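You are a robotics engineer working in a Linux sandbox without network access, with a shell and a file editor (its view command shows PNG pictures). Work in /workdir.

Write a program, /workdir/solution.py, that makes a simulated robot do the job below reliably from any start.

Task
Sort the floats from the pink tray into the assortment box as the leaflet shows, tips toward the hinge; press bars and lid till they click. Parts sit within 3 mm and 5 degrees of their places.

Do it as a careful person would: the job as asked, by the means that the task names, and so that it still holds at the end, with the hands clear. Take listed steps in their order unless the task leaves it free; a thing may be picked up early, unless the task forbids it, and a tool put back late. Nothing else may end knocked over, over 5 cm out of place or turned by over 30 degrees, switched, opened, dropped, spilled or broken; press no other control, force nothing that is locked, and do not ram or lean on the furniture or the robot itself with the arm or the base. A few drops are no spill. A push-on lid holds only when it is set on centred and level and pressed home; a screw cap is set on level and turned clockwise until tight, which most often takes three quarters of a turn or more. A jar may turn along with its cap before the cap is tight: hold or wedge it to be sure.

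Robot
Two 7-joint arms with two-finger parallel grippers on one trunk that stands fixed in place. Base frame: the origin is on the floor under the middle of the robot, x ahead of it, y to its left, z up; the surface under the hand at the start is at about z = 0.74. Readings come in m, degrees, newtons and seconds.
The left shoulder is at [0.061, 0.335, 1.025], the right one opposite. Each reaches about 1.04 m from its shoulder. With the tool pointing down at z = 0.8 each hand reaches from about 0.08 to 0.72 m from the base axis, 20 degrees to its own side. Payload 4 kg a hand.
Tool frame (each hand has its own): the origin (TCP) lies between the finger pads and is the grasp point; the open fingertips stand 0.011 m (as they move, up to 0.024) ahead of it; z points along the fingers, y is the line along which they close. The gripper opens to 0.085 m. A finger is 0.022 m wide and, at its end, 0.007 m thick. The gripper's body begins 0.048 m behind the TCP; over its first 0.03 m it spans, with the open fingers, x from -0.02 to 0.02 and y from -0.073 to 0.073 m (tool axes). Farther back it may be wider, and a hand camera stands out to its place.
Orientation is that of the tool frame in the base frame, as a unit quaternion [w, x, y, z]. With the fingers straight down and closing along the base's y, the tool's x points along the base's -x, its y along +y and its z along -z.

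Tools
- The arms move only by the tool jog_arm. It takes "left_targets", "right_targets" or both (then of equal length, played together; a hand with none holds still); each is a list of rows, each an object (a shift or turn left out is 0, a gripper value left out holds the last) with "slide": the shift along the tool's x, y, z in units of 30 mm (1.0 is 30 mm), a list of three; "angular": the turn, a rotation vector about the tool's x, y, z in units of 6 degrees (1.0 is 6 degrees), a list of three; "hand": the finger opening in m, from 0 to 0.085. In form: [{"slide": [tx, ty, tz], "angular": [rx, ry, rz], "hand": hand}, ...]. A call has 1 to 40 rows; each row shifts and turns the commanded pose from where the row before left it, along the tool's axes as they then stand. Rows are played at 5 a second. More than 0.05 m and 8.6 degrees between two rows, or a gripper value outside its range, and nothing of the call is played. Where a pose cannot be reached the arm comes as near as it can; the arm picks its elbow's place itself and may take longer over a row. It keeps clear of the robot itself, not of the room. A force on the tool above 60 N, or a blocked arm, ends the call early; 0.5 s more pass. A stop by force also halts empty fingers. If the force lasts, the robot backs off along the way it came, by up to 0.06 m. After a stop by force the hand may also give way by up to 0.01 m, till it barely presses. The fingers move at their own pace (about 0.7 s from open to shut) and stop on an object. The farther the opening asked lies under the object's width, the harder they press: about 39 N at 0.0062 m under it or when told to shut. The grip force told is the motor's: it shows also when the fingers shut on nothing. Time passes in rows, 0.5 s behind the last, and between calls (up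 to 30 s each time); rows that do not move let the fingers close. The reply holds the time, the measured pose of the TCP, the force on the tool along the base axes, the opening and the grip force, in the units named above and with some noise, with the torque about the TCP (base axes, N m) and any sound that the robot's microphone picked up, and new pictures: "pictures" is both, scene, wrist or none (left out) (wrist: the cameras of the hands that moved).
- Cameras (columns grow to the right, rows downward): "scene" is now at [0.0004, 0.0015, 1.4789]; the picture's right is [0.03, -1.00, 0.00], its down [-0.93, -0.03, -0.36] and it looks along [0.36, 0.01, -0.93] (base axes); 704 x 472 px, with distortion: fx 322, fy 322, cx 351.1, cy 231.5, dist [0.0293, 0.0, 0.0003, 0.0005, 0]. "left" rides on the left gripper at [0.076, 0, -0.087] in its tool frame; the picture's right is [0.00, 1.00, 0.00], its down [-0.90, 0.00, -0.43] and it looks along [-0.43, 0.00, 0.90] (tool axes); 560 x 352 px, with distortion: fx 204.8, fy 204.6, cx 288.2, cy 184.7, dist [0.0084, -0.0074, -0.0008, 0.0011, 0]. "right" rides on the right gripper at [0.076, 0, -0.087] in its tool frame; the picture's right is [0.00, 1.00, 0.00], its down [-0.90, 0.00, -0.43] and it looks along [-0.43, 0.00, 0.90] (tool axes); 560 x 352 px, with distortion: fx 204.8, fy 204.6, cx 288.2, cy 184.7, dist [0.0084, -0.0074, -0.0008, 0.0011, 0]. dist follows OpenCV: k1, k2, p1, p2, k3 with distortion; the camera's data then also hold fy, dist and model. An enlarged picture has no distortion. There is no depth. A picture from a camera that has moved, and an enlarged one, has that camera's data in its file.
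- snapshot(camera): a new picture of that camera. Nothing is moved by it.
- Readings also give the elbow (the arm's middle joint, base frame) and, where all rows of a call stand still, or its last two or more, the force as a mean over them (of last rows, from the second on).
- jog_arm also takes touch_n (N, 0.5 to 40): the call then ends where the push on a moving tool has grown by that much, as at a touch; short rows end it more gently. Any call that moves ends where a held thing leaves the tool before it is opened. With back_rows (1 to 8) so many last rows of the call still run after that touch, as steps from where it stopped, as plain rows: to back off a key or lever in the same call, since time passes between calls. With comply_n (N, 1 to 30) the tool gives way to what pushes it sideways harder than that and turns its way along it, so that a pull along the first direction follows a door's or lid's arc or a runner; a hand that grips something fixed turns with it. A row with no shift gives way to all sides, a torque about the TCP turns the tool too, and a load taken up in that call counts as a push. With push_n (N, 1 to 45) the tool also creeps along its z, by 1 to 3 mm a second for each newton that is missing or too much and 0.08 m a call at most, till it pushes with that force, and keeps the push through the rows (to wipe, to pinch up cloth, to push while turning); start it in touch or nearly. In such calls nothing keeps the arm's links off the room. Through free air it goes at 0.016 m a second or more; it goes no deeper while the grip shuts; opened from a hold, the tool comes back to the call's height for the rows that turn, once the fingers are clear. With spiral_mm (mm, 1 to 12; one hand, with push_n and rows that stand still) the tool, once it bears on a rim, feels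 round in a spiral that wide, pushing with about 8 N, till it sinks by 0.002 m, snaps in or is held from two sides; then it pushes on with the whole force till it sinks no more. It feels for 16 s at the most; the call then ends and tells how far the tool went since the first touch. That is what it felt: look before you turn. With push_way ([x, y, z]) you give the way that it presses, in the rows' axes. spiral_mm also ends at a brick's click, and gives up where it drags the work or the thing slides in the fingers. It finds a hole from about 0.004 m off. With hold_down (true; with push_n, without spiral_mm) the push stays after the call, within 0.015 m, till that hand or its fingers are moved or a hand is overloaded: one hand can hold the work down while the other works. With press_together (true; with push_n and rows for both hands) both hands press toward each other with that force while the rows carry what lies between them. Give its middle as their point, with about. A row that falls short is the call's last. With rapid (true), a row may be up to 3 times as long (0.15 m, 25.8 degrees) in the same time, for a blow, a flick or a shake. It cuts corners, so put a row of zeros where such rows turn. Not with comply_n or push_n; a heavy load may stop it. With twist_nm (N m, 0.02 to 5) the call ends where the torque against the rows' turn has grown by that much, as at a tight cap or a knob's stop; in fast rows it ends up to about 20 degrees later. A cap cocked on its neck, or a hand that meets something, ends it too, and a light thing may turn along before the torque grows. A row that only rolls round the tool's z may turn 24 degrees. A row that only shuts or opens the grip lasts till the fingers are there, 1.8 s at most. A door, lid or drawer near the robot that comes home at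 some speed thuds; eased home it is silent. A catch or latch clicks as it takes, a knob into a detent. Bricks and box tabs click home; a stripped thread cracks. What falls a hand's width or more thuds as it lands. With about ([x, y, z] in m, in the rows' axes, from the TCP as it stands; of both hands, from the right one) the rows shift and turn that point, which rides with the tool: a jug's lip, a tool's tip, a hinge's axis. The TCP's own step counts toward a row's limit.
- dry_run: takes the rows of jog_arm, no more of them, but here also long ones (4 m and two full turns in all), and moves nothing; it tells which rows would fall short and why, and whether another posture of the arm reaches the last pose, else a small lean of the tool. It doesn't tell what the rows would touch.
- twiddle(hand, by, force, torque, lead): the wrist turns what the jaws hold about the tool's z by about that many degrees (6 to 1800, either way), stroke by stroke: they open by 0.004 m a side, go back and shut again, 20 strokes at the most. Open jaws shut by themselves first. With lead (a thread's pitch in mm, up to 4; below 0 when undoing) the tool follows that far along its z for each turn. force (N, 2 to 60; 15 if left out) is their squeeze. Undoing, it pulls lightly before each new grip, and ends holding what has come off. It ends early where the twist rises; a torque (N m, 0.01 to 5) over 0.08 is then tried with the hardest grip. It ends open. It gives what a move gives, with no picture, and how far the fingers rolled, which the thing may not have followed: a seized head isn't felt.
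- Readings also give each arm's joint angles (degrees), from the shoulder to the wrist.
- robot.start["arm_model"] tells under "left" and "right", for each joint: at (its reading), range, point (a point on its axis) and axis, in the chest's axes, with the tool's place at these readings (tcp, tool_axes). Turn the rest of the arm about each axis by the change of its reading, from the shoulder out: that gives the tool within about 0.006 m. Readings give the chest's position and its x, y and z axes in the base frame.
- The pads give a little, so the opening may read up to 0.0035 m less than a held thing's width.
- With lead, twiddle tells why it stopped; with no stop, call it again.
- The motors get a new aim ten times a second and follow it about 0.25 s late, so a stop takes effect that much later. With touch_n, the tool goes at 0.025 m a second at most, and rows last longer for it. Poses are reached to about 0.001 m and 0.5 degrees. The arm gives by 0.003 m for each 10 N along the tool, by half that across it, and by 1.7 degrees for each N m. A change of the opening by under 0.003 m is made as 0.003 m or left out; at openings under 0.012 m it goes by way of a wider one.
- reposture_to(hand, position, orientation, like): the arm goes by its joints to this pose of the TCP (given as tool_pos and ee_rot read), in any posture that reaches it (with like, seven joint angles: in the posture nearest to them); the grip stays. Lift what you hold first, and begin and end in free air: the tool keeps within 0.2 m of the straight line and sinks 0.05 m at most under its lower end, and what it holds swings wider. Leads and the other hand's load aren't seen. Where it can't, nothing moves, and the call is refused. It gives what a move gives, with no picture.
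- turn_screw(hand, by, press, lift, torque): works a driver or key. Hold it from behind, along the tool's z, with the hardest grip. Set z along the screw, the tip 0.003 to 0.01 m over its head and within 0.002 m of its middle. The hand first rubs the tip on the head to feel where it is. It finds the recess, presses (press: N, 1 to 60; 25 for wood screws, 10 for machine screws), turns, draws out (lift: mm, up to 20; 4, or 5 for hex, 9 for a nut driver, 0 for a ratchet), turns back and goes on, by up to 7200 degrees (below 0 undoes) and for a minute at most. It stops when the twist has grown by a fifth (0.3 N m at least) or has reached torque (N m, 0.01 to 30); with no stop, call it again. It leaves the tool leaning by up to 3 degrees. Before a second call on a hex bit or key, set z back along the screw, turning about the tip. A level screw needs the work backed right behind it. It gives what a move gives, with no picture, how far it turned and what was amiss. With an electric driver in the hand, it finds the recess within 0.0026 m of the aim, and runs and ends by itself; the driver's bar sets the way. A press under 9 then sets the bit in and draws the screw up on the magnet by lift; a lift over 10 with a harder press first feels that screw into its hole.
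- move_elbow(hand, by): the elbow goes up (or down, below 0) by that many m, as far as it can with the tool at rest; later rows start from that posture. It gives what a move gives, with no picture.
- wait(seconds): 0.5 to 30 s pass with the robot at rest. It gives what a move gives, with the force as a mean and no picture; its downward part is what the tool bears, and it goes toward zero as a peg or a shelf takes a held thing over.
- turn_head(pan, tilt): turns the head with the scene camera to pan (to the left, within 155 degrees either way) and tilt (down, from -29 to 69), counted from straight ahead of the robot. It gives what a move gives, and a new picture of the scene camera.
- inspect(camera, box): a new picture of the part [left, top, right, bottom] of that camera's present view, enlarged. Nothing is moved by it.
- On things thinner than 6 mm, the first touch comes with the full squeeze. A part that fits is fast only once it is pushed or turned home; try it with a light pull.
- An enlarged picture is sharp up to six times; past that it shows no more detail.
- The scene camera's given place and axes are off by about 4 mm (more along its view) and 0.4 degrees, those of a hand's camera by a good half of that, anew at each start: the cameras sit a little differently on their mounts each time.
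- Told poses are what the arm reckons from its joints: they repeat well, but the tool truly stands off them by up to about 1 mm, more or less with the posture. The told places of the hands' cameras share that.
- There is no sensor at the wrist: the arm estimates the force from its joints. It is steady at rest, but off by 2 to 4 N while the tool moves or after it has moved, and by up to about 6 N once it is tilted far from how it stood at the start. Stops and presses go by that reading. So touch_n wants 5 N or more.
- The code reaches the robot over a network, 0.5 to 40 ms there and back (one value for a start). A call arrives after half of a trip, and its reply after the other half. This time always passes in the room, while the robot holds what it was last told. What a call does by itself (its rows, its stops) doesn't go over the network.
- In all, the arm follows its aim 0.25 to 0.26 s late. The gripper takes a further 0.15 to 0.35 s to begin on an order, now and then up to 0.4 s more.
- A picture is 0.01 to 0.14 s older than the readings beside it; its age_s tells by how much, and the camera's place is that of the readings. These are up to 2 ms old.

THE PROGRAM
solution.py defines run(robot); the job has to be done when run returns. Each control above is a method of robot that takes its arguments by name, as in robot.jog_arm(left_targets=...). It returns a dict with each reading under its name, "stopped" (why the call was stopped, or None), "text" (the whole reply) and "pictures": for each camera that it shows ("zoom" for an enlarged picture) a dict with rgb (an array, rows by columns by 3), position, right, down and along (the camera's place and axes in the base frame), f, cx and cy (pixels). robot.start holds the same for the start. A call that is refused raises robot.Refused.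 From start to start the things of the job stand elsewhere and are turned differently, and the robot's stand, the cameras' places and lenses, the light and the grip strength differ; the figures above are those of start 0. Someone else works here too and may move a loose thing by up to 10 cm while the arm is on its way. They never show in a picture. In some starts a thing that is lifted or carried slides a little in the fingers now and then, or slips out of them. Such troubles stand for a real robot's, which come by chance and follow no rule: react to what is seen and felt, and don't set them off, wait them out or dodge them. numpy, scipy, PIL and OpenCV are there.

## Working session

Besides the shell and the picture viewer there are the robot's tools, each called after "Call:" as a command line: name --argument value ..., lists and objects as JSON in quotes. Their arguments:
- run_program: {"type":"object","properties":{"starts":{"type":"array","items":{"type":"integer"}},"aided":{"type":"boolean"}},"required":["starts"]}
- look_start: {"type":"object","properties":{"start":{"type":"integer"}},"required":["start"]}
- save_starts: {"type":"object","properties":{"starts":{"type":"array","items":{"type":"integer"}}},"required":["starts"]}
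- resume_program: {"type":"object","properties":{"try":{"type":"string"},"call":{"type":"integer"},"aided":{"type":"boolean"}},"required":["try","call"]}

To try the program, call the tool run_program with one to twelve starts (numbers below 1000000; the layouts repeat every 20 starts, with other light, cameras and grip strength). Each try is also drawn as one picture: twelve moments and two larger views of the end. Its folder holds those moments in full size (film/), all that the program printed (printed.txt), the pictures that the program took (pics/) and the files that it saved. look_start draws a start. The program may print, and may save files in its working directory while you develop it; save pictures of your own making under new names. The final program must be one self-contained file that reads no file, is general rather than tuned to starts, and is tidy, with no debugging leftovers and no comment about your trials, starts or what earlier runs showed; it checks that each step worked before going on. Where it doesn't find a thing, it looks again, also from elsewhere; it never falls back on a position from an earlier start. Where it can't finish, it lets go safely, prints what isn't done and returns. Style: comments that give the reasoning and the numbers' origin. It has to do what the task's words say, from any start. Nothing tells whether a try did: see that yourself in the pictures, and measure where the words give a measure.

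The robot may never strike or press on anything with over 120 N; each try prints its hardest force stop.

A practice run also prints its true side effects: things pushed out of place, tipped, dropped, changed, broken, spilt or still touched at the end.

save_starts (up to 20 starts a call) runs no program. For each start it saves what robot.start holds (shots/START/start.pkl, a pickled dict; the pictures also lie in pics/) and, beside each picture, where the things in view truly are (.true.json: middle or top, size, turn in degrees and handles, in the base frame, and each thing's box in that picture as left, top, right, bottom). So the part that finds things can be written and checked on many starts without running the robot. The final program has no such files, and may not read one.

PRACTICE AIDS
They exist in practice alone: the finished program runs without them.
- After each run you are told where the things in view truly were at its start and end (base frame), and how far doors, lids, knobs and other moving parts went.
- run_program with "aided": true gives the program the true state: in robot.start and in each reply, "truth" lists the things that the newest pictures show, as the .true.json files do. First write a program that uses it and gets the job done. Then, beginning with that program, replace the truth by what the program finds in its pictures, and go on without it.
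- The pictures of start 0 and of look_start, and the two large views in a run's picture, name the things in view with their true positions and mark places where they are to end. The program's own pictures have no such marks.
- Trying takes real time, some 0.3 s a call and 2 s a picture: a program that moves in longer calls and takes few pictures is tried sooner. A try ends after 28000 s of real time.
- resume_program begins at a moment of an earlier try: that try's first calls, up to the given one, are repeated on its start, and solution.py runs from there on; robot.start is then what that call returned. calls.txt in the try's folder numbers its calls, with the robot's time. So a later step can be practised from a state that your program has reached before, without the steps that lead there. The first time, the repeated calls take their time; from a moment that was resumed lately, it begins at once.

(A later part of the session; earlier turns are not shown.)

```bash
cd /workdir && cat src/60_job.py | head -420
```

```text
# ---------------------------------------------------------------- getting about and looking

class Worker:
    """Both arms and the head: moves that keep clear of the bench, and the looks that fill it in."""

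    def __init__(self, robot):
        self.robot, self.bench = robot, Bench()
        self.arms = self.left, self.right = Arm(robot, "left"), Arm(robot, "right")
        self.arm = self.right  # the one at work; the other is parked
        self.skew = np.zeros(3)  # from where the scene camera shows things to where the hands find them
        self.gains = np.ones(3)  # the scene camera's white balance

    def other(self, arm):
        return self.right if arm is self.left else self.left

    def arm_for(self, part, point):
        """Floats are the left arm's and blocks the right one's, unless they lie beyond the box."""
        divide = self.bench.box.p[1] + (-0.13 if part in FLOATS else 0.13)
        return self.left if point[1] > divide else self.right

    def travel(self, arm, goal, opening=None):
        """Draws back along the fingers, crosses at the lowest clear height and goes in along the fingers."""
        arm.straighten()
        width = max(arm.width, opening or 0)
        load = corners(0.011, width / 2, [0.024])
        if arm.part:
            load = np.r_[load, arm.held(corners(*arm.part.half[:2], (-arm.part.half[2], arm.part.half[2])))]
        points = self.bench.obstacles()
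        lowest = TABLE + 0.05 + load[:, 2].max() if self.bench.box else TABLE + 0.25
        for height in np.linspace(lowest, TABLE + 0.25, 10):
            start, end = (pose.backed(max(0, pose.p[2] / pose.R[2, 2] - height / pose.R[2, 2]))
                          for pose in (arm.aim, goal))
            spin = arm.spin_to(start, end)
            near = points[points[:, 2] > height - 0.08]
            if all(min(clearance(pose, width, near, load)) > 8 * MM for pose in arm.line(start, end, 0.015, spin)):
                break
        if norm(start.p - arm.aim.p) > 2 * MM:
            arm.follow(arm.line(arm.aim, start, 0.03))
        # The doubled row keeps the lagging arm from cutting the corner.
        arm.follow(arm.line(arm.aim, end, spin=spin) + [end] + arm.line(end, goal, 0.025), opening)
        arm.settle(goal)
        if opening is not None and abs(arm.width - opening) > 1.5 * MM:
            arm.grip(opening)

    def park(self, arm):
        if norm(arm.pose.p - arm.parking.p) > 0.01:
            self.travel(arm, arm.parking)

    def go(self, arm, goal, opening=None):
        self.park(self.other(arm))
        self.arm = arm
        self.travel(arm, goal, opening)

    def peer(self, arm, target, half, height):
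        """A view of the patch round target, by the hand from about that height; target's x is the camera's side."""
        points = self.bench.obstacles()
        for rise, lean, turn in product((0, 0.05, 0.1), (0, -20, 20), (0, 180, 90, -90)):
            # The picture ends 15 degrees ahead of the camera, and the fingers begin 29 degrees behind it.
            front, rear = np.tan(np.radians([15, 29])) * (height + rise - MOUNT.p[2]) - half[turn % 180 > 0]
            ahead = max(-front, rear) - MOUNT.p[0]
            pose = level(target.p, target.yaw + turn).turned(lean * Y) @ Pose((ahead, 0, height + rise), DOWN)
            if min(clearance(pose, arm.width, points)) > 0.012 and arm.reaches(pose):
                self.go(arm, pose)
                return arm.look(target(corners(*half)))
        raise Trouble(f"no hand can look at {target.p.round(2)}")

    def calibrate(self, arm):
        """Measures the camera's mount at the parking place, turning the hand till the background suits."""
        results = []
        for turn in (0, 40, 80, 120):
            self.travel(arm, arm.parking.turned(-arm.sign * turn * Z), WIDE)
            results.append(arm.calibrate())
            if results[-1][0] > 0.95:
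                break
        share, mount = max(results, key=lambda result: result[0])
        if share > 0.75:
            arm.mount = mount

    def overviews(self):
        """Views of the whole table, each with the patch it shows: three by the head, then by the hands."""
        for arm in self.arms:
            self.park(arm)
        scene, views = View(self.robot.turn_head(pan=0, tilt=60)["pictures"]["scene"]), []
        for y in (0.04, 0.38, -0.3):
            centre, half = np.array([0.49, y, TABLE]), (0.3, 0.29)
            window = scene.window(centre + corners(*half), scene.pose)
            view = View(self.robot.inspect(camera="scene", box=window)["pictures"]["zoom"], self.gains)
            view.pose = view.pose.moved(self.skew)
            views.append((view, centre, half))
        yield views
        for y, x in product((0.04, 0.26, 0.48, -0.18, -0.4), (0.38, 0.6)):
            centre, half = np.array([x, y, TABLE]), (0.19, 0.19)
            yield [(self.peer(self.left if y > 0 else self.right, Pose(centre), half, 0.3), centre, half)]

    def find_box(self):
        """Finds the box, and with it the tray, the tub and the loose dividers and bars."""
        bench = self.bench
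        for views in self.overviews():
            boxes = [fit_box(patch[0], rough) for patch in views for rough in spot_box(*patch)]
            if boxes and best(boxes).score > 1.5:
                break
        else:
            raise Trouble("the box is nowhere to be seen")
        rough = best(boxes).pose
        bench.note_box(rough)
        if len(views) > 1 and views[0][0].shows(rough(FLOOR_GRID)).all():
            self.gains *= views[0][0].balance(rough(FLOOR_GRID), FLOOR_TINT)
        self.view_box(self.right, search=False)
        shift = bench.box.p - rough.p
        self.skew = self.skew + shift
        for view, centre, half in views:
            view.pose = view.pose.moved(shift)
            bench.tray = find_tray(view, centre, half) or bench.tray
            bench.note(find_blocks(view, centre, half), centre, 0)
        # The tub stands behind the parts on the right; the box and the floor are pale too, so they are left out.
        bench.tall = find_tall(views[-1][0], bench.box.at_height(TABLE).p + (0.25, -0.36, 0), (0.2, 0.2))

    def view_box(self, arm, x=0, search=True):
        """Measures the box from over its front half at x, where neither fingers nor dividers hide anything."""
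        bench = self.bench
        for height in (0.13, 0.25):
            self.go(arm, bench.box @ level((x, 0.05, height + 0.1 * (arm.part in (LONG, SHORT))), -90) @ Pose(R=DOWN))
            view = arm.look(bench.box(corners(height, 0.75 * height)))
            found = fit_box(view, bench.box)
            if found.score < 1.5:
                roughs = spot_box(view, bench.box.at_height(TABLE).p, (0.25, 0.25))
                found = best([found] + [fit_box(view, rough) for rough in roughs])
            # One label confirms that it stands where it stood; a new place takes two.
            if found.score > (0.7 if norm(found.pose.p - bench.box.p) < 8 * MM else 1.5):
                bench.note_box(found.pose)
                arm.gains *= view.balance(bench.box(FLOOR_GRID), FLOOR_TINT)
                return view
        if not search:
            raise Trouble("the box is not where it seemed to be")
        self.find_box()
        return self.view_box(arm, x, search=False)

    def view_tray(self):
        """Measures the tray from its side away from the box, looking under the lid; returns the floats seen."""
        bench, overviews = self.bench, self.overviews()
        for _ in range(14):
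            if bench.tray:
                centre, half = bench.tray.at_height(TABLE).p, (0.17, 0.17)
                view = self.peer(self.left, level(centre, 90), half, 0.27)
                bench.tray = find_tray(view, centre, (0.3, 0.3))
                if bench.tray and norm((bench.tray.p - centre)[:2]) < 0.025:
                    return bench.note(find_floats(view, centre, half), centre, 0.16)
            else:
                bench.tray = next(filter(None, (find_tray(*patch) for patch in next(overviews, []))), None)
        raise Trouble("the tray is nowhere to be seen")


# ---------------------------------------------------------------- the job

# Offsets in the box's frame that are tried in turn where a part catches; the notches have 1 mm of play.
OFFSETS = [size * MM * way for size in (0.7, 1.4) for way in (-Y, X, -X, Y)]


class Job(Worker):
    """The leaflet's steps, each with its check and another attempt if that fails."""

    def __init__(self, robot):
        super().__init__(robot)
        self.tries = Counter()
        self.tray_home, self.lid_swung = None, False

    def work(self):
        for arm in self.arms:
            self.persist(self.calibrate, arm)
        self.persist(self.find_box)
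        self.persist(self.view_box, self.left)  # for its camera's white balance
        while self.bench.lid_open:
            while self.bench.todo:
                self.persist(self.install, self.bench.todo[0])
            self.persist(self.close_lid)
        self.persist(self.return_tray)

    def persist(self, step, *arguments):
        """Repeats a step until it works; each step has so many attempts over the whole job."""
        while self.tries[step, arguments] < 8:
            self.tries[step, arguments] += 1
            try:
                return step(*arguments)
            except (Trouble, self.robot.Refused) as trouble:
                print(f"Trying again: {trouble}.")
        raise Trouble("a step keeps failing")

    def finish(self):
        """Puts back whatever is still held, clears the hands and tells what isn't done."""
        for arm in (self.arm, self.other(self.arm)):
            try:
                if arm.part:
                    self.put_back(arm)
                self.park(arm)
            except (Trouble, self.robot.Refused) as trouble:
                print(f"The {arm.side} hand could not be cleared: {trouble}.")
        left = [place.part.name for place in self.bench.todo] + ["lid"] * self.bench.lid_open
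        print("Not done: " + ", ".join(left) if left else "The box is filled and shut.")

    # ---- the tray

    def clear_tray(self):
        """Draws the tray out from under or beside the open lid until the hand has room over every float."""
        bench = self.bench
        for _ in range(3):
            floats = [thing for thing in self.view_tray() if within(bench.tray, TRAY_HALF, thing.pose.p)]
            self.tray_home = self.tray_home or bench.tray
            away = bench.tray.R[:, 1] * np.sign(bench.tray.R[:, 1] @ (bench.tray.p - bench.box.p))
            hands, lid = [thing.pose @ next(grasps(thing.part)).tool for thing in floats], bench.box(LID_POINTS)
            # Beyond 0.17 m from its first place the tray would overhang the table's edge.
            room, shift = 0.15 - (bench.tray.p - self.tray_home.p) @ away, 0
            while shift < room and any(min(clearance(hand.moved(shift * away), 0.03, lid)) < 0 for hand in hands):
                shift += 0.01
            if shift == 0:
                return
            self.draw_tray((shift + 0.02) * away)

    def draw_tray(self, shift):
        """Draws the tray sideways with the spread fingers just inside its leading wall."""
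        bench, opening = self.bench, 0.075
        ahead = level(bench.tray.p, heading(shift)).at_height(TRAY_FLOOR + 3 * MM)
        points = bench.obstacles()
        spots = [pointing_at(ahead @ level((0.107, y, 0), turn), opening)
                 for y in (0, 0.012, -0.012, 0.024, -0.024) for turn in (0, 180)]
        tool = max(spots, key=lambda spot: min(4 * MM, *clearance(spot, opening, points)))
        self.go(self.left, tool.backed(HOVER), opening)
        self.left.feel(tool, 3 * MM)
        if self.left.pose.p[2] < tool.p[2] + 4 * MM:
            self.left.feel(self.left.aim.moved(shift), 5 * MM, 15)
            bench.tray = bench.tray.moved((self.left.pose.p - tool.p) * (1, 1, 0))
        self.left.move(self.left.aim.moved(0.05 * Z - 4 * MM * unit(shift)), 0.01)

    def return_tray(self):
        """Draws the tray back to its first place, or as near as it goes without touching the box."""
        bench = self.bench
        if norm(bench.tray.p - self.tray_home.p) < 0.015:
            return
        for _ in range(3):
            self.view_tray()
            axis = bench.tray.R[:, 1]
            shift = axis * ((self.tray_home.p - bench.tray.p) @ axis)
            rim = bench.box(wall(corners(*BOX_HALF), [0]))
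            while norm(shift) > 0.01 and any(within(bench.tray.moved(shift), TRAY_HALF + 0.012, p) for p in rim):
                shift -= 4 * MM * unit(shift)
            if norm(shift) < 0.015:
                return
            self.draw_tray(shift)
        raise Trouble("the tray is not back in its place")

    # ---- fetching a part

    def searches(self, part):
        """Ever wider looks for a part; after each the bench knows more."""
        bench = self.bench
        yield
        if part in FLOATS:
            self.clear_tray()
            yield
        for views in self.overviews():
            for view, centre, half in views:
                bench.note((find_floats if part in FLOATS else find_blocks)(view, centre, half), centre, 0)
            yield

    def locate(self, place):
        """A loose part for this place as seen from near by: the arm over it, the sighting and the view."""
        bench, part = self.bench, place.part

        def doubts(thing):
            return sum(norm(thing.pose.p - point) < 0.02 for point in bench.doubts)

        def effort(thing):
            """Strays in the box come first, since they are in the way; then the easiest to take."""
            if within(bench.box, BOX_HALF, thing.pose.p):
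                return doubts(thing), 0, norm(thing.pose.p - bench.box(place.pose.p))
            grasp = bench.plan_grasp(self.arm_for(part, thing.pose.p), thing)
            return doubts(thing), 1, (grasp.cost if grasp else 99) - 10 * thing.score

        # The more often a sighting has come to nothing, the wider the look before it is tried again.
        for stage, _ in enumerate(self.searches(part)):
            while known := [thing for thing in bench.loose if thing.part.name == part.name and doubts(thing) <= stage]:
                rough = min(known, key=effort)
                bench.loose.remove(rough)
                arm, length = self.arm_for(part, rough.pose.p), part.half[0] + 0.04
                # From its side its height and slope show; of the two sides, the one that turns the wrist less.
                outward = heading(rough.pose.p - arm.pivots[0])
                across = outward + wrap(rough.pose.yaw + 90 - outward, 180)
                view = self.peer(arm, level(rough.pose.p, across), (0.045, length), 0.13)
                centre, half = rough.pose.at_height(TABLE).p, (length + 0.03,) * 2
                seen = bench.note((find_floats if part in FLOATS else find_blocks)(view, centre, half), centre, 0.025)
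                if seen := [thing for thing in seen if thing.part.name == part.name]:
                    return arm, min(seen, key=lambda thing: norm(thing.pose.p - centre)), view
        raise Trouble(f"no loose {part.name} is to be seen")

    def pick(self, place):
        """Grips a loose part for this place where it lies; returns the arm, the sighting and the grasp."""
        bench = self.bench
        arm, thing, far = self.locate(place)
        part, grasp = thing.part, bench.plan_grasp(arm, thing)
        bench.doubts.append(thing.pose.p)
        if grasp is None:
            if part in FLOATS:
                self.clear_tray()
            raise Trouble(f"there is no room to take the {part.name}")
        self.go(arm, (thing.pose @ grasp.tool).backed(HOVER), grasp.opening)
        bench.loose.remove(thing)
        # A second look tells that it is still there and, together with the first, how high it lies.
        near = arm.look(thing.pose(corners(part.half[0] + 0.012, 0.025, (-part.half[2], part.half[2]))))
        pose = part.fit([far, near], thing.pose, (2, 2, 5 if part in FLOATS else 2, 0.2, 3, 3)).pose
        if part in FLOATS:
            resting = part.lying(pose, bench.ground(pose.p))
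            if abs(resting.p[2] - pose.p[2]) < 3.5 * MM:
                pose = resting
        thing = part.fit([near], pose, (0.5, 1, 0, 0, 0, 1))
        if thing.score < 0.85 * part.sure or not bench.is_loose(thing):
            raise Trouble(f"the {part.name} is no longer where it was")
        thing = thing._replace(pose=thing.pose.unrolled())
        tool = thing.pose @ grasp.tool
        if arm.feel(tool, 3 * MM):
            # A fingertip stands on something beside the part; closer in it may get past.
            arm.follow([arm.aim.backed(2 * MM)])
            arm.grip(2 * (part.half[1] + SNUG))
            if arm.feel(tool, 1.5 * MM):
                arm.follow([arm.aim.backed(0.5 * MM)])
        try:
            arm.take(part, thing.pose)
        except Trouble:
            bench.snags.append(tool(fingertip(0) * Z))
            bench.loose.append(thing)
            arm.let_go()
            raise
        bench.doubts.pop()
        return arm, thing, grasp

    def put_back(self, arm):
        """Lays the held part down in the open, where it can be taken well."""
        spot = self.bench.plan_rest(arm)
        tool = spot @ arm.taken.inv()
        self.go(arm, tool.moved(HOVER * Z))
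        if not self.feel_down(arm, tool) and arm.part in (LONG, SHORT):
            raise Trouble(f"the {arm.part.name} does not go back into its rack")
        self.bench.loose.append(Thing(arm.part, spot, 1))
        arm.let_go()

    def hand_over(self, giver):
        """Rights a fallen part: the hands lean toward each other, and the other one takes it by its top."""
        bench, taker, fallen = self.bench, self.other(giver), giver.part
        part = next(block for block in (LONG, SHORT, BAR) if block.fallen is fallen)
        view = self.measure_load(giver)
        held = giver.held.turned(-90 * fallen.top_side(view, view.tool @ giver.held) * X)
        usual = sorted(grasps(part), key=lambda grasp: grasp.cost)[:2]
        grasp = max(usual, key=lambda grasp: norm((held @ grasp.tool).p))
        # The part's top faces the taker's side, 45 degrees up, and the giver's fingers are square to it.
        top, fingers = unit(Z + taker.sign * Y), -unit(Z + giver.sign * Y)
        side = fingers * np.sign(held.R[2, 1])
        points = bench.obstacles()
        for z, y, x in product((0.11, 0.17, 0.24), (-0.2, -0.1, 0), (0.05, 0, 0.1)):
            meeting = Pose((bench.box.p[0] + x, y, TABLE + z), np.c_[np.cross(side, top), side, top])
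            give, take = meeting @ held.inv(), meeting @ grasp.tool
            if (giver.reaches(give, give.backed(0.05)) and taker.reaches(take, take.backed(0.05))
                    and min(clearance(give, 0.04, points, held(part.surface)) + clearance(take, 0.04, points)) > 0.015):
                break
        self.go(giver, give)
        self.travel(taker, take.backed(0.05), grasp.opening + 8 * MM)
        self.arm = taker
        taker.feel(take, 4 * MM)
        taker.take(part, meeting)
        giver.let_go()
        self.go(taker, level(bench.box(0.13 * Z), taker.pose.yaw) @ Pose(R=DOWN))
        return taker

    def measure_load(self, arm):
        """Measures how the part sits in the fingers, as it may have slid or swung between the pads."""
        part = arm.part
        view = arm.look((arm.pose @ arm.held)(corners(part.half[0] + 0.015, 0.02, (-part.half[2], part.half[2]))))
        arm.held = view.tool.inv() @ part.fit_held(view, view.tool @ arm.held).pose
        return view

    # ---- setting it in place

    def install(self, place):
        bench, part, arm = self.bench, place.part, self.arm
        if not arm.part and self.tries[self.install, (place,)] > 1:
            self.check_box(place, strays=True)
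            if bench.todo[:1] != [place]:
                return
        if not arm.part:
            arm, thing, grasp = self.pick(place)
            if cradle := bench.cradle_of(thing):
                # It only needs setting straight, which is done without lifting, as a bar may lie over it.
                self.measure_load(arm)
                goal = bench.box @ bench.plan_seat(arm, cradle) @ arm.held.inv()
                arm.feel(goal.at_height(arm.aim.p[2] + 0.5 * MM), MM, 10)
                arm.trim(goal)
                arm.let_go()
                return self.check_box(cradle)
            arm.move(arm.aim.backed(HOVER) if part in FLOATS else arm.aim.moved(HOVER * Z), 8 * MM)
            if not grasp.firm:
                return self.put_back(arm)
            if thing.part is part and not within(bench.box, BOX_HALF + 0.02, thing.pose.p):
                bench.vacated.append(thing)
        if arm.part is not part:
            arm = self.hand_over(arm)
        self.insert(arm, place)
        if part in FLOATS:
            return self.check_box(place)
        (self.snap_bar if part is BAR else self.seat_divider)(arm, place)
        bench.done.append(place)
        if part is BAR:
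            self.check_box(place)

    def insert(self, arm, place):
        """Lowers the held part into its place and lets go once it is felt to be all the way down."""
        bench, seat = self.bench, self.bench.plan_seat(arm, place)
        # The part hovers with its underside 15 mm over the rim, and is aimed finely just over its guides.
        above = RIM + 0.015 - (seat.p[2] - place.part.half[2])
        stretch = above - 0.011 if place.part in (LONG, SHORT) else 0.012
        self.go(arm, (bench.box @ seat @ arm.held.inv()).moved(above * Z))
        found = fit_box(arm.look(bench.box(LABELS[:, None] + corners(0.035, 0.015)).reshape(-1, 3)), bench.box)
```

```bash
cd /workdir && sed -n 420,600p src/60_job.py
```

```text
        found = fit_box(arm.look(bench.box(LABELS[:, None] + corners(0.035, 0.015)).reshape(-1, 3)), bench.box)
        if found.score > 0.8:
            bench.note_box(found.pose)
        if found.score <= 0.8 or bench.shaken:
            self.check_box(place)
            if bench.todo[0] is not place:
                self.put_back(arm)
                raise Trouble("floats have shifted in the box")
            self.go(arm, (bench.box @ seat @ arm.held.inv()).moved(above * Z))
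        self.measure_load(arm)
        goal = bench.box @ seat @ arm.held.inv()
        arm.move(goal.moved(above * Z), 5 * MM)
        if not arm.feel(goal.moved(stretch * Z), 4 * MM):
            arm.trim(goal)
        if not self.feel_down(arm, goal):
            # Catching may have swung it in the fingers, so it is taken afresh.
            arm.move(arm.aim.at_height(goal.p[2] + above + 0.02), 8 * MM)
            self.put_back(arm)
            raise Trouble(f"the {place.part.name} does not go down into its place")
        arm.let_go()

    def feel_down(self, arm, goal):
        """Where the part catches, tries a little to each side, and goes on from where it got deeper."""
        aim, lowest = goal, np.inf
        while True:
            touched = arm.feel(aim.moved(-0.5 * MM * Z), 1.5 * MM)
            height = arm.pose.p[2] - goal.p[2]
            # Fingertips on a cradle's ribs stop it up to 3 mm high; a bar on its pins' tops stands 7 mm high.
            if height < 4.5 * MM or not touched:
                return True
            if height < lowest - 3 * MM:
                lowest, centre, offsets = height, aim, list(OFFSETS)
            if not offsets:
                return False
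            aim = centre.moved(self.bench.box.R @ offsets.pop(0))
            lifted = aim.moved((height + 2.5 * MM) * Z)
            arm.follow([arm.aim.moved(2.5 * MM * Z), lifted, lifted])
            arm.trim(lifted)

    def press(self, arm, spot, highest, forces):
        """Presses on spot with shut fingertips, harder and harder until something clicks.

        Returns whether it did, and how far above spot the fingertips ended. What is met higher than
        highest is not in its place, and is not pressed.
        """
        tool = pointing_at(spot)
        self.go(arm, tool.backed(highest + 0.015), 0)
        arm.heard = ""
        if arm.feel(tool.backed(-5 * MM)) and arm.pose.p[2] - tool.p[2] < highest:
            for force in forces:
                if not arm.clicked:
                    arm.jog([{}] * 6, push_n=force)
        height = arm.pose.p[2] - tool.p[2]
        arm.move(arm.aim.moved(0.03 * Z), 6 * MM)
        return arm.clicked, height

    def top_of(self, arm, place):
        """The middle of a placed part's top, turned as the hand now is."""
        return level(self.bench.box(place.pose(place.part.half * Z)), arm.pose.yaw)

    def seat_divider(self, arm, place):
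        _, height = self.press(arm, self.top_of(arm, place), 0.012, [12])
        if abs(height) > 2.5 * MM:
            raise Trouble(f"the {place.part.name} is not down in its slots")

    def snap_bar(self, arm, place):
        early = arm.clicked
        clicked, height = self.press(arm, self.top_of(arm, place), 3.5 * MM, (15, 28, 38, 45))
        if not (early or clicked) and not -2.5 * MM < height < 0.5 * MM:
            self.bench.loose.append(Thing(BAR, self.bench.box @ place.pose, 1))
            raise Trouble("the keeper bar has not snapped onto its pins")

    def check_box(self, newest, strays=False):
        """Checks the newest part's side of the box, and after a mishap the other side too."""
        side = 1 if newest.pose.p[0] > 0 else -1
        self.check_side(side, newest, strays)
        if self.bench.shaken or strays:
            self.bench.shaken = False
            self.check_side(-side, newest, strays)

    def check_side(self, side, newest, strays):
        """Looks whether the floats on one side lie in their places, and if need be for strays.

        The view is from over that side, since a float's slope would else pass for a turn.
        """
        bench = self.bench
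        view = self.view_box(self.arm, side * SECTIONS[1, 0])
        for place in [place for place in CRADLES if place in bench.done + [newest] and place.pose.p[0] * side > 0]:
            seat = bench.box @ place.pose
            found = place.part.fit([view], seat, (2, 1.5, 0, 0, 0, 4))
            error = seat.inv() @ found.pose
            # The task allows 3 mm and 5 degrees. A margin is kept, unless setting it straight did not help.
            # Farther than 2 mm back, its butt lies on the end stop.
            leeway = 1 if self.tries[self.install, (place,)] > 3 else 0.85 if place in bench.done else 0.7
            off = max(norm(error.p) / (3 * MM), -error.p[0] / (2 * MM), abs(error.yaw) / 5)
            good = bool(found.score > 0.45 and off < leeway)
            bench.done = [other for other in bench.done if other is not place] + [place] * good
            strays = strays or not (good or self.arm.part is place.part)
        if strays:
            centre = bench.box.at_height(TABLE).p
            bench.note(find_floats(view, centre, (0.13, 0.13)) + find_blocks(view, centre, (0.15, 0.15)), centre, 0)

    # ---- the lid

    def lid_way(self, x, turn, first_lean):
        """Tool poses and openings that swing the lid's free edge down between the parted fingers.

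        The hinge has no friction: the rear finger lifts the lid, the gap is narrow where it tips over,
        and the front finger lowers it. The lifting pad rises faster than the edge, as its friction would
        else jam the lid and drag the box. The hand leans forward at the end, to keep the rear finger off it.
        """
        poses, openings = [], []
        for angle in np.arange(LID_OPEN, 7, -2.5):
            opening, shift, depth, lean = (np.interp(angle, (10, 50, 75, 100, 125, 135), values) for values in (
                (50, 40, 26, 26, 44, 50), (20, 15, 8, -8, -17, -20), (14, 14, 16, 16, 23, 27),
                (20, 15, first_lean, first_lean, first_lean, first_lean)))
            edge = Pose(lid_pose(angle)((x, -LID_LENGTH, 3 * MM)), rot(lean * X))
            poses.append(pointing_at(self.bench.box @ edge @ level((0, shift * MM, -depth * MM), turn), opening * MM))
            openings.append(opening * MM)
        return poses, openings

    def close_lid(self):
        bench = self.bench
        for lean, arm, x, turn in product((0, 6, 12), (self.arm, self.other(self.arm)), (0.05, -0.05), (0, 180)):
            poses, openings = self.lid_way(x, turn, lean)
            if arm.reaches(poses[0].backed(0.05), *poses[::10]):
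                break
        self.view_box(arm)
        if bench.shaken and not self.lid_swung:
            self.check_box(PLACES[-1])
            if bench.todo:
                return
        poses, openings = self.lid_way(x, turn, lean)
        astride = poses[0].moved(8 * MM * bench.box.R[:, 1])
        self.go(arm, astride.backed(0.045), openings[0])
        if arm.feel(astride, 3 * MM):
            raise Trouble("the fingers did not go round the lid's edge")
        self.lid_swung = True
        arm.follow(poses, openings)
        arm.move(arm.aim.moved(-0.012 * bench.box.R[:, 1]), MM)
        arm.move(arm.aim.backed(0.03), 0.01)
        # The latch is in the middle of the front wall; the shut lid's top is 38 mm over the floor.
        clicked, height = self.press(arm, bench.box @ level((0, -0.076, 0.038), turn), 0.016, (12, 22, 32, 45))
        if not clicked and not -3 * MM < height < MM:
            raise Trouble("the lid has not clicked shut")
        bench.lid_open = False


def run(robot):
    job = Job(robot)
    try:
        job.work()
    except Trouble as trouble:
        print(f"Giving up: {trouble}.")
    job.finish()
```

```bash
cd /workdir && cat src/45_box.py src/55_grasp.py
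```

```text
# ---------------------------------------------------------------- box, tray and surroundings
# The box's frame lies in the middle of its floor, x along the hinge, y toward it.

FLOOR = TABLE + 2.8 * MM
BOX_HALF, RIM = np.array([117.5, 88]) * MM, 31.5 * MM
# The four sections in the order of FLOATS, as the leaflet and the printed labels have them.
SECTIONS = np.array([(-58.25, 43.25, 0), (58.25, 43.25, 0), (-58.25, -43.25, 0), (58.25, -43.25, 0)]) * MM
LABELS = SECTIONS + np.array([0, 34.3, 1.4]) * MM
LABEL_EDGES = [rectangle(centre, 25 * MM, 5.5 * MM, 5 * MM) for centre in LABELS]
LABEL_SPINES = [np.linspace(centre - 0.025 * X, centre + 0.025 * X, 21) for centre in LABELS]
# The milky floor serves as a grey card; the table's green shows through it a little.
FLOOR_GRID = np.array([[(x, y, 0) for x in np.linspace(-0.11, 0.11, 40)] for y in np.linspace(-0.08, 0.08, 30)])
FLOOR_TINT = np.array([0.975, 1.025, 1])

# Where the parts belong, in the leaflet's order and as measured on its view from above. Cradles lie
# 31 mm apart; half a millimetre of their play is spent on room for a finger between two floats.
Place = namedtuple("Place", "part pose")
CRADLES = [Place(kind, kind.lying(level((section[0] + x * MM, y * MM, 0), 90), 0))
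           for kind, section, y in zip(FLOATS, SECTIONS, (38.2, 37.8, -43.8, -43)) for x in (-31.5, 0, 31.5)]
KEEPERS = [Place(BAR, Pose(section + np.array([0, 17.8, 19]) * MM)) for section in SECTIONS]
PLACES = [Place(LONG, Pose(LONG.half[2] * Z)), Place(SHORT, level(SHORT.half[2] * Z, 90))] + CRADLES + KEEPERS

LID_LENGTH, LID_OPEN = 0.178, 135


def lid_pose(angle):
    """The lid in the box's frame; it reaches from the hinge along its -y."""
    return Pose((0, 90.5 * MM, 32 * MM), rot(-angle * X))


# The top of a post with its pin, from the middle of the bar's hole.
POST = np.r_[wall(corners(5 * MM, 6 * MM), [-6 * MM]), corners(2 * MM, 2 * MM, [MM])]
BOX_POINTS = np.concatenate([wall(corners(*BOX_HALF), np.linspace(0, RIM, 4))]
                            + [keeper.pose(pin * X + POST) for keeper in KEEPERS for pin in Bar.holes])
LID_POINTS = lid_pose(LID_OPEN)(list(product(np.linspace(-0.119, 0.119, 35), np.linspace(-LID_LENGTH, 0, 26),
                                             (0, 7 * MM))))

TRAY_HALF, TRAY_RIM, TRAY_FLOOR = np.array([0.149, 0.135]), TABLE + 15 * MM, TABLE + 4 * MM


def spot_box(view, centre, half):
    """Rough poses of the box, from the pattern of its four coloured labels."""
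    plan = Plan(view, centre + 4 * MM * Z, half, 2 * MM)
    plan.maps = {name: cv2.dilate(m, plan.disc(6 * MM)) for name, m in plan.maps.items()}
    pattern = [(*(label[:2] + np.array([x, y]) * MM), colour, weight)
               for label, colour in zip(LABELS[[2, 0, 1, 3]], ("yellow", "tan", "red", "red"))
               for x, y, weight in [(x, y, 1) for x in (0, -11, 11, -23, 23) for y in (-4, 4)]
               + [(x, y, -1) for x, y in ((-33, 0), (33, 0), (-15, -14), (15, -14), (-15, 14), (15, 14))]]
    return [pose.at_height(FLOOR) for pose in plan.match(pattern, np.arange(0, 360, 2), 0.35, 0.02, 3)]


def fit_box(view, guess):
    """The box by its labels' edges. The score counts the labels that fit; hand or glare may hide some."""
    pose, shares = fit_outline([view], guess, lambda *_: [(edges, colourfulness) for edges in LABEL_EDGES],
                               (5, 5, 0.7, 0.2, 0.2, 2), (5, 2.5, 1.2, 1.2))
    return Thing(None, level(pose.p, pose.yaw).at_height(FLOOR), ramp(shares, 0.45, 0.9).sum())


def find_tray(view, centre, half):
    """The tray's pose at the height of its rim, with its y to the left, or None."""
    plan = Plan(view, centre + (TRAY_RIM - TABLE) * Z, half, 2 * MM)
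    mask = cv2.morphologyEx(np.uint8(plan.maps["magenta"] > 0.3), cv2.MORPH_OPEN, plan.disc(6 * MM))
    for points in plan.contours(cv2.morphologyEx(mask, cv2.MORPH_CLOSE, plan.disc(0.02)), 350):
        middle, size, angle = cv2.minAreaRect(np.float32(points[:, :2]))
        seen = level((*middle, TRAY_RIM), wrap(angle + 90 * (size[0] < size[1]), 180))
        # The lid may hide its right side, so the left one counts unless the picture ends there.
        side = Y if view.shows(seen((min(size) / 2 + 0.01) * Y)) else -Y
        return seen @ Pose((min(size) / 2 - TRAY_HALF[1]) * side)
    return None


def find_tall(view, centre, half):
    """The outlines of large pale things on the green table, as walls of the white tub's height."""
    plan = Plan(view, centre, half, 6 * MM)
    rgb = cv2.blur(plan.rgb, (3, 3)) + 1
    green, lit = 1 - rgb[..., 0] / rgb[..., 1], rgb[..., 1] > 50
    pale = lit & (green < np.percentile(green[lit], 80) / 2) & (np.ptp(rgb, axis=-1) < rgb.max(-1) / 4)
    mask = cv2.morphologyEx(np.uint8(pale), cv2.MORPH_OPEN, plan.disc(0.045))
    return [points + z * Z for points in plan.contours(mask, 20) for z in np.linspace(0, 0.1, 9)]


def within(frame, half, point):
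    return bool(np.all(np.abs(frame.inv()(point)[:2]) < half))


# ---------------------------------------------------------------- the hand's shape, and grasps

def fingertip(opening):
    """How far the fingertips stand ahead of the TCP; they swing back as they open."""
    return np.interp(opening, (0.025, 0.04, 0.06, 0.075, 0.085), (0.024, 0.0224, 0.019, 0.015, 0.011))


def pointing_at(spot, opening=0):
    """The tool pose that has its fingertips on spot, fingers against spot's z."""
    return spot @ Pose(fingertip(opening) * Z, DOWN)


def clearance(tool, opening, points, load=None):
    """The least gaps from the points to the fingers (with the load's corners, if given) and to the rest.

    Each block (x from, to, |y| from, to, z of its front; mm) reaches back without end, so a pose that is
    clear can also be approached along the fingers.
    """
    w, tip = opening / 2 / MM, fingertip(opening) / MM
    fingers = [(-11, 11, w, w + 7.5, tip), (-7.5, 7.5, w, w + 13.5, tip - 7)]
    if load is not None:
        (x0, _, _), (x1, y1, z1) = load.min(0) / MM, load.max(0) / MM
        fingers.append((x0, x1, -y1, y1, z1))
    body = [(-19, 19, -99, w + 26, tip - 40), (-19, 19, -99, min(w + 45, 73), -35), (-20, 20, -99, 68, -50),
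            (-42, 42, -99, 42, -75), (-56, 102, -99, 18, -76), (-45, 82, -99, 48, -132)]
    x, y, z = tool.inv()(points).T / MM
    y = np.abs(y)
    return [min(np.max([x0 - x, x - x1, y0 - y, y - y1, z - z1], 0).min(initial=99)
                for x0, x1, y0, y1, z1 in blocks) * MM for blocks in (fingers, body)]


# tool is the tool's pose in the part's frame. A grasp that isn't firm serves only to move a part into the open.
Grasp = namedtuple("Grasp", "tool opening firm cost")
SNUG = 1.5 * MM  # the least gap between a pad and the part on the way down


def grasps(part):
    """Ways to take the part; the upright ones at its best hold, with room beside the pads, cost least."""
    _, side, height = part.half
    for (rank, (along, turn)), roll, pitch, gap in product(enumerate(part.holds), (0, 6, -6, 14, -14, 24, -24),
                                                           (0, 12, -12, 28, -28, 45, -45), (6 * MM, 3 * MM, SNUG)):
        axes = Pose(along * MM * X, rot(part.tilt * Y) @ rot(roll * X) @ rot(pitch * Y) @ rot(turn * Z) @ DOWN)
        # Leaning lowers a corner of a fingertip, which has to stay above what the part lies on.
        dip = np.abs(np.sin(np.radians([roll, pitch]))) @ (side + SNUG + 7 * MM, 10 * MM)
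        depth = min(part.bite - height, height - 0.5 * MM - dip)
        firm = pitch == 0 and abs(roll) <= 6 if part in FLOATS else roll == 0 and abs(pitch) <= 12
        if depth > 2 * MM - height:
            cost = rank + abs(roll) / 2 + abs(pitch) / 3 + 0.6 * (6 - gap / MM) + 15 * (not firm)
            yield Grasp(axes.backed(fingertip(2 * side) - depth), 2 * (side + gap), firm, cost)


# ---------------------------------------------------------------- what is where

class Bench:
    """All that has been seen on the table."""

    def __init__(self):
        self.box = self.tray = None
        self.lid_open, self.shaken = True, False
        self.tall, self.loose, self.done = [], [], []
        self.vacated = []  # parts as they lay before they were taken: free spots with room for the hand
        self.snags = []  # where the fingertips were when a grasp failed
        self.doubts = []  # where a part seemed to lie that then could not be taken

    @property
    def todo(self):
        return [place for place in PLACES if place not in self.done]

    def note_box(self, pose):
        """Pressing shifts the box by up to 3 mm. Anything more was a push, which may have thrown the floats."""
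        rim = corners(*BOX_HALF)
        self.shaken |= self.box is not None and norm(pose(rim) - self.box(rim)).max() > 4 * MM
        self.box = pose

    def fixtures(self):
        """Points of the box, its lid and the parts in place."""
        if self.box is None:
            return np.zeros((0, 3))
        placed = [place.pose(place.part.surface) for place in self.done]
        return self.box(np.concatenate([BOX_POINTS] + [LID_POINTS] * self.lid_open + placed))

    def obstacles(self, but=None):
        loose = [thing.pose(thing.part.surface) for thing in self.loose if thing is not but]
        tray = [self.tray(wall(corners(*TRAY_HALF - inset), [0])) for inset in (0, 8 * MM) if self.tray]
        return np.concatenate([self.fixtures()] + self.tall + loose + tray)

    def ground(self, point):
        """The height of what lies under point."""
        if within(self.box, BOX_HALF, point):
            return FLOOR
        return TRAY_FLOOR if self.tray and within(self.tray, TRAY_HALF, point) else TABLE

    def is_loose(self, thing):
        """Whether a sighting is more than a label, or a part in place that was fitted at a wrong height."""
        placed = [spine(part, self.box @ pose) for part, pose in self.done if part.name == thing.part.name]
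        if thing.part not in FLOATS:
            return overlap(thing, placed, 0.025) < 0.6
        on_label = overlap(thing, self.box(LABEL_SPINES), 7 * MM) > 0.5
        return overlap(thing, placed, 6 * MM) < 0.6 and (thing.score > 0.72 or not on_label)

    def note(self, things, centre, radius):
        """Takes in fresh sightings, which replace all older ones within radius; returns the loose ones."""
        def among(thing, others):
            return any(thing.part.name == part.name and norm(thing.pose.p - pose.p) < 0.011 for part, pose, _ in others)

        fresh = []
        for thing in sorted(things, key=lambda thing: -thing.score):
            if thing.score > thing.part.sure and self.is_loose(thing) and not among(thing, fresh):
                fresh.append(thing)
        self.loose = fresh + [old for old in self.loose if self.is_loose(old)
                              and norm((old.pose.p - centre)[:2]) > radius and not among(old, fresh)]
        return fresh

    def cradle_of(self, thing):
        """The open place between whose ribs a float already lies the right way round, or None."""
        for place in self.todo:
            seat = self.box @ place.pose
            if (place in CRADLES and place.part is thing.part and within(seat, (0.02, 4 * MM), thing.pose.p)
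                    and abs(wrap(thing.pose.yaw - seat.yaw)) < 25):
                return place
        return None

    def plan_grasp(self, arm, thing):
        """The cheapest grasp within reach, or None. A finger may graze a neighbour, at a cost."""
        points, options = self.obstacles(but=thing), []
        points = points[norm(points - thing.pose.p) < 0.2]
        for grasp in sorted(grasps(thing.part), key=lambda grasp: grasp.cost):
            if options and min(option.cost for option in options) <= grasp.cost:
                break
            tool = thing.pose @ grasp.tool
            fingers, body = clearance(tool, grasp.opening, points)
            failed = sum(norm(tool(fingertip(0) * Z) - snag) < 0.01 for snag in self.snags)
            cost = grasp.cost + 8 * max(0, 1 - fingers / MM) + 10 * failed
            cheaper = all(cost < option.cost for option in options)
            if cheaper and body > 4 * MM and arm.reaches(tool, tool.backed(HOVER)):
                options.append(grasp._replace(cost=cost))
        return options[-1] if options else None

    def plan_rest(self, arm):
        """Where to lay the held part down: the roomiest level spot that one of its sort was taken from."""
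        part, points = arm.part, self.obstacles()
        spots = [(level(old.pose.p + (part.half - old.part.half) * Z, old.pose.yaw + turn).turned(-part.tilt * Y),
                  abs(old.pose.R[2, 0] - np.sin(np.radians(old.part.tilt))))
                 for old in self.vacated if type(old.part) is type(part) for turn in (0, 180)]
        # Failing that, the bare table beyond the board on the right.
        spare = level((self.box.p[0], self.box.p[1] - 0.48, TABLE + part.half[2]), 0)

        def cost(option):
            spot, slope = option
            tool = spot @ arm.taken.inv()
            room = min(0.01, *clearance(tool, arm.width, points, arm.taken(part.surface)))
            return 2 * (not arm.reaches(tool)) - 100 * room + 5 * slope + abs(wrap(tool.yaw - arm.pose.yaw)) / 1000

        return min(spots + [(spare, 0.15)], key=cost)[0]

    def plan_seat(self, arm, place):
        """The held part's pose in the box: the way round that keeps the hand clear and shows it the labels."""
        def cost(seat):
            tool = self.box @ seat @ arm.held.inv()
            cramped = min(clearance(tool, arm.width + 4 * MM, self.fixtures())) < 0
            return norm((tool @ MOUNT).p - self.box(-0.04 * Y)) + cramped + 2 * (not arm.reaches(tool))

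        # A float that rests tilted comes to lie ahead of where it is let go, by about 0.1 mm a degree.
        aim = place.pose @ Pose(-0.1 * MM * place.part.tilt * X)
        return min((aim.turned(turn * Z) for turn in place.part.turns), key=cost)
```

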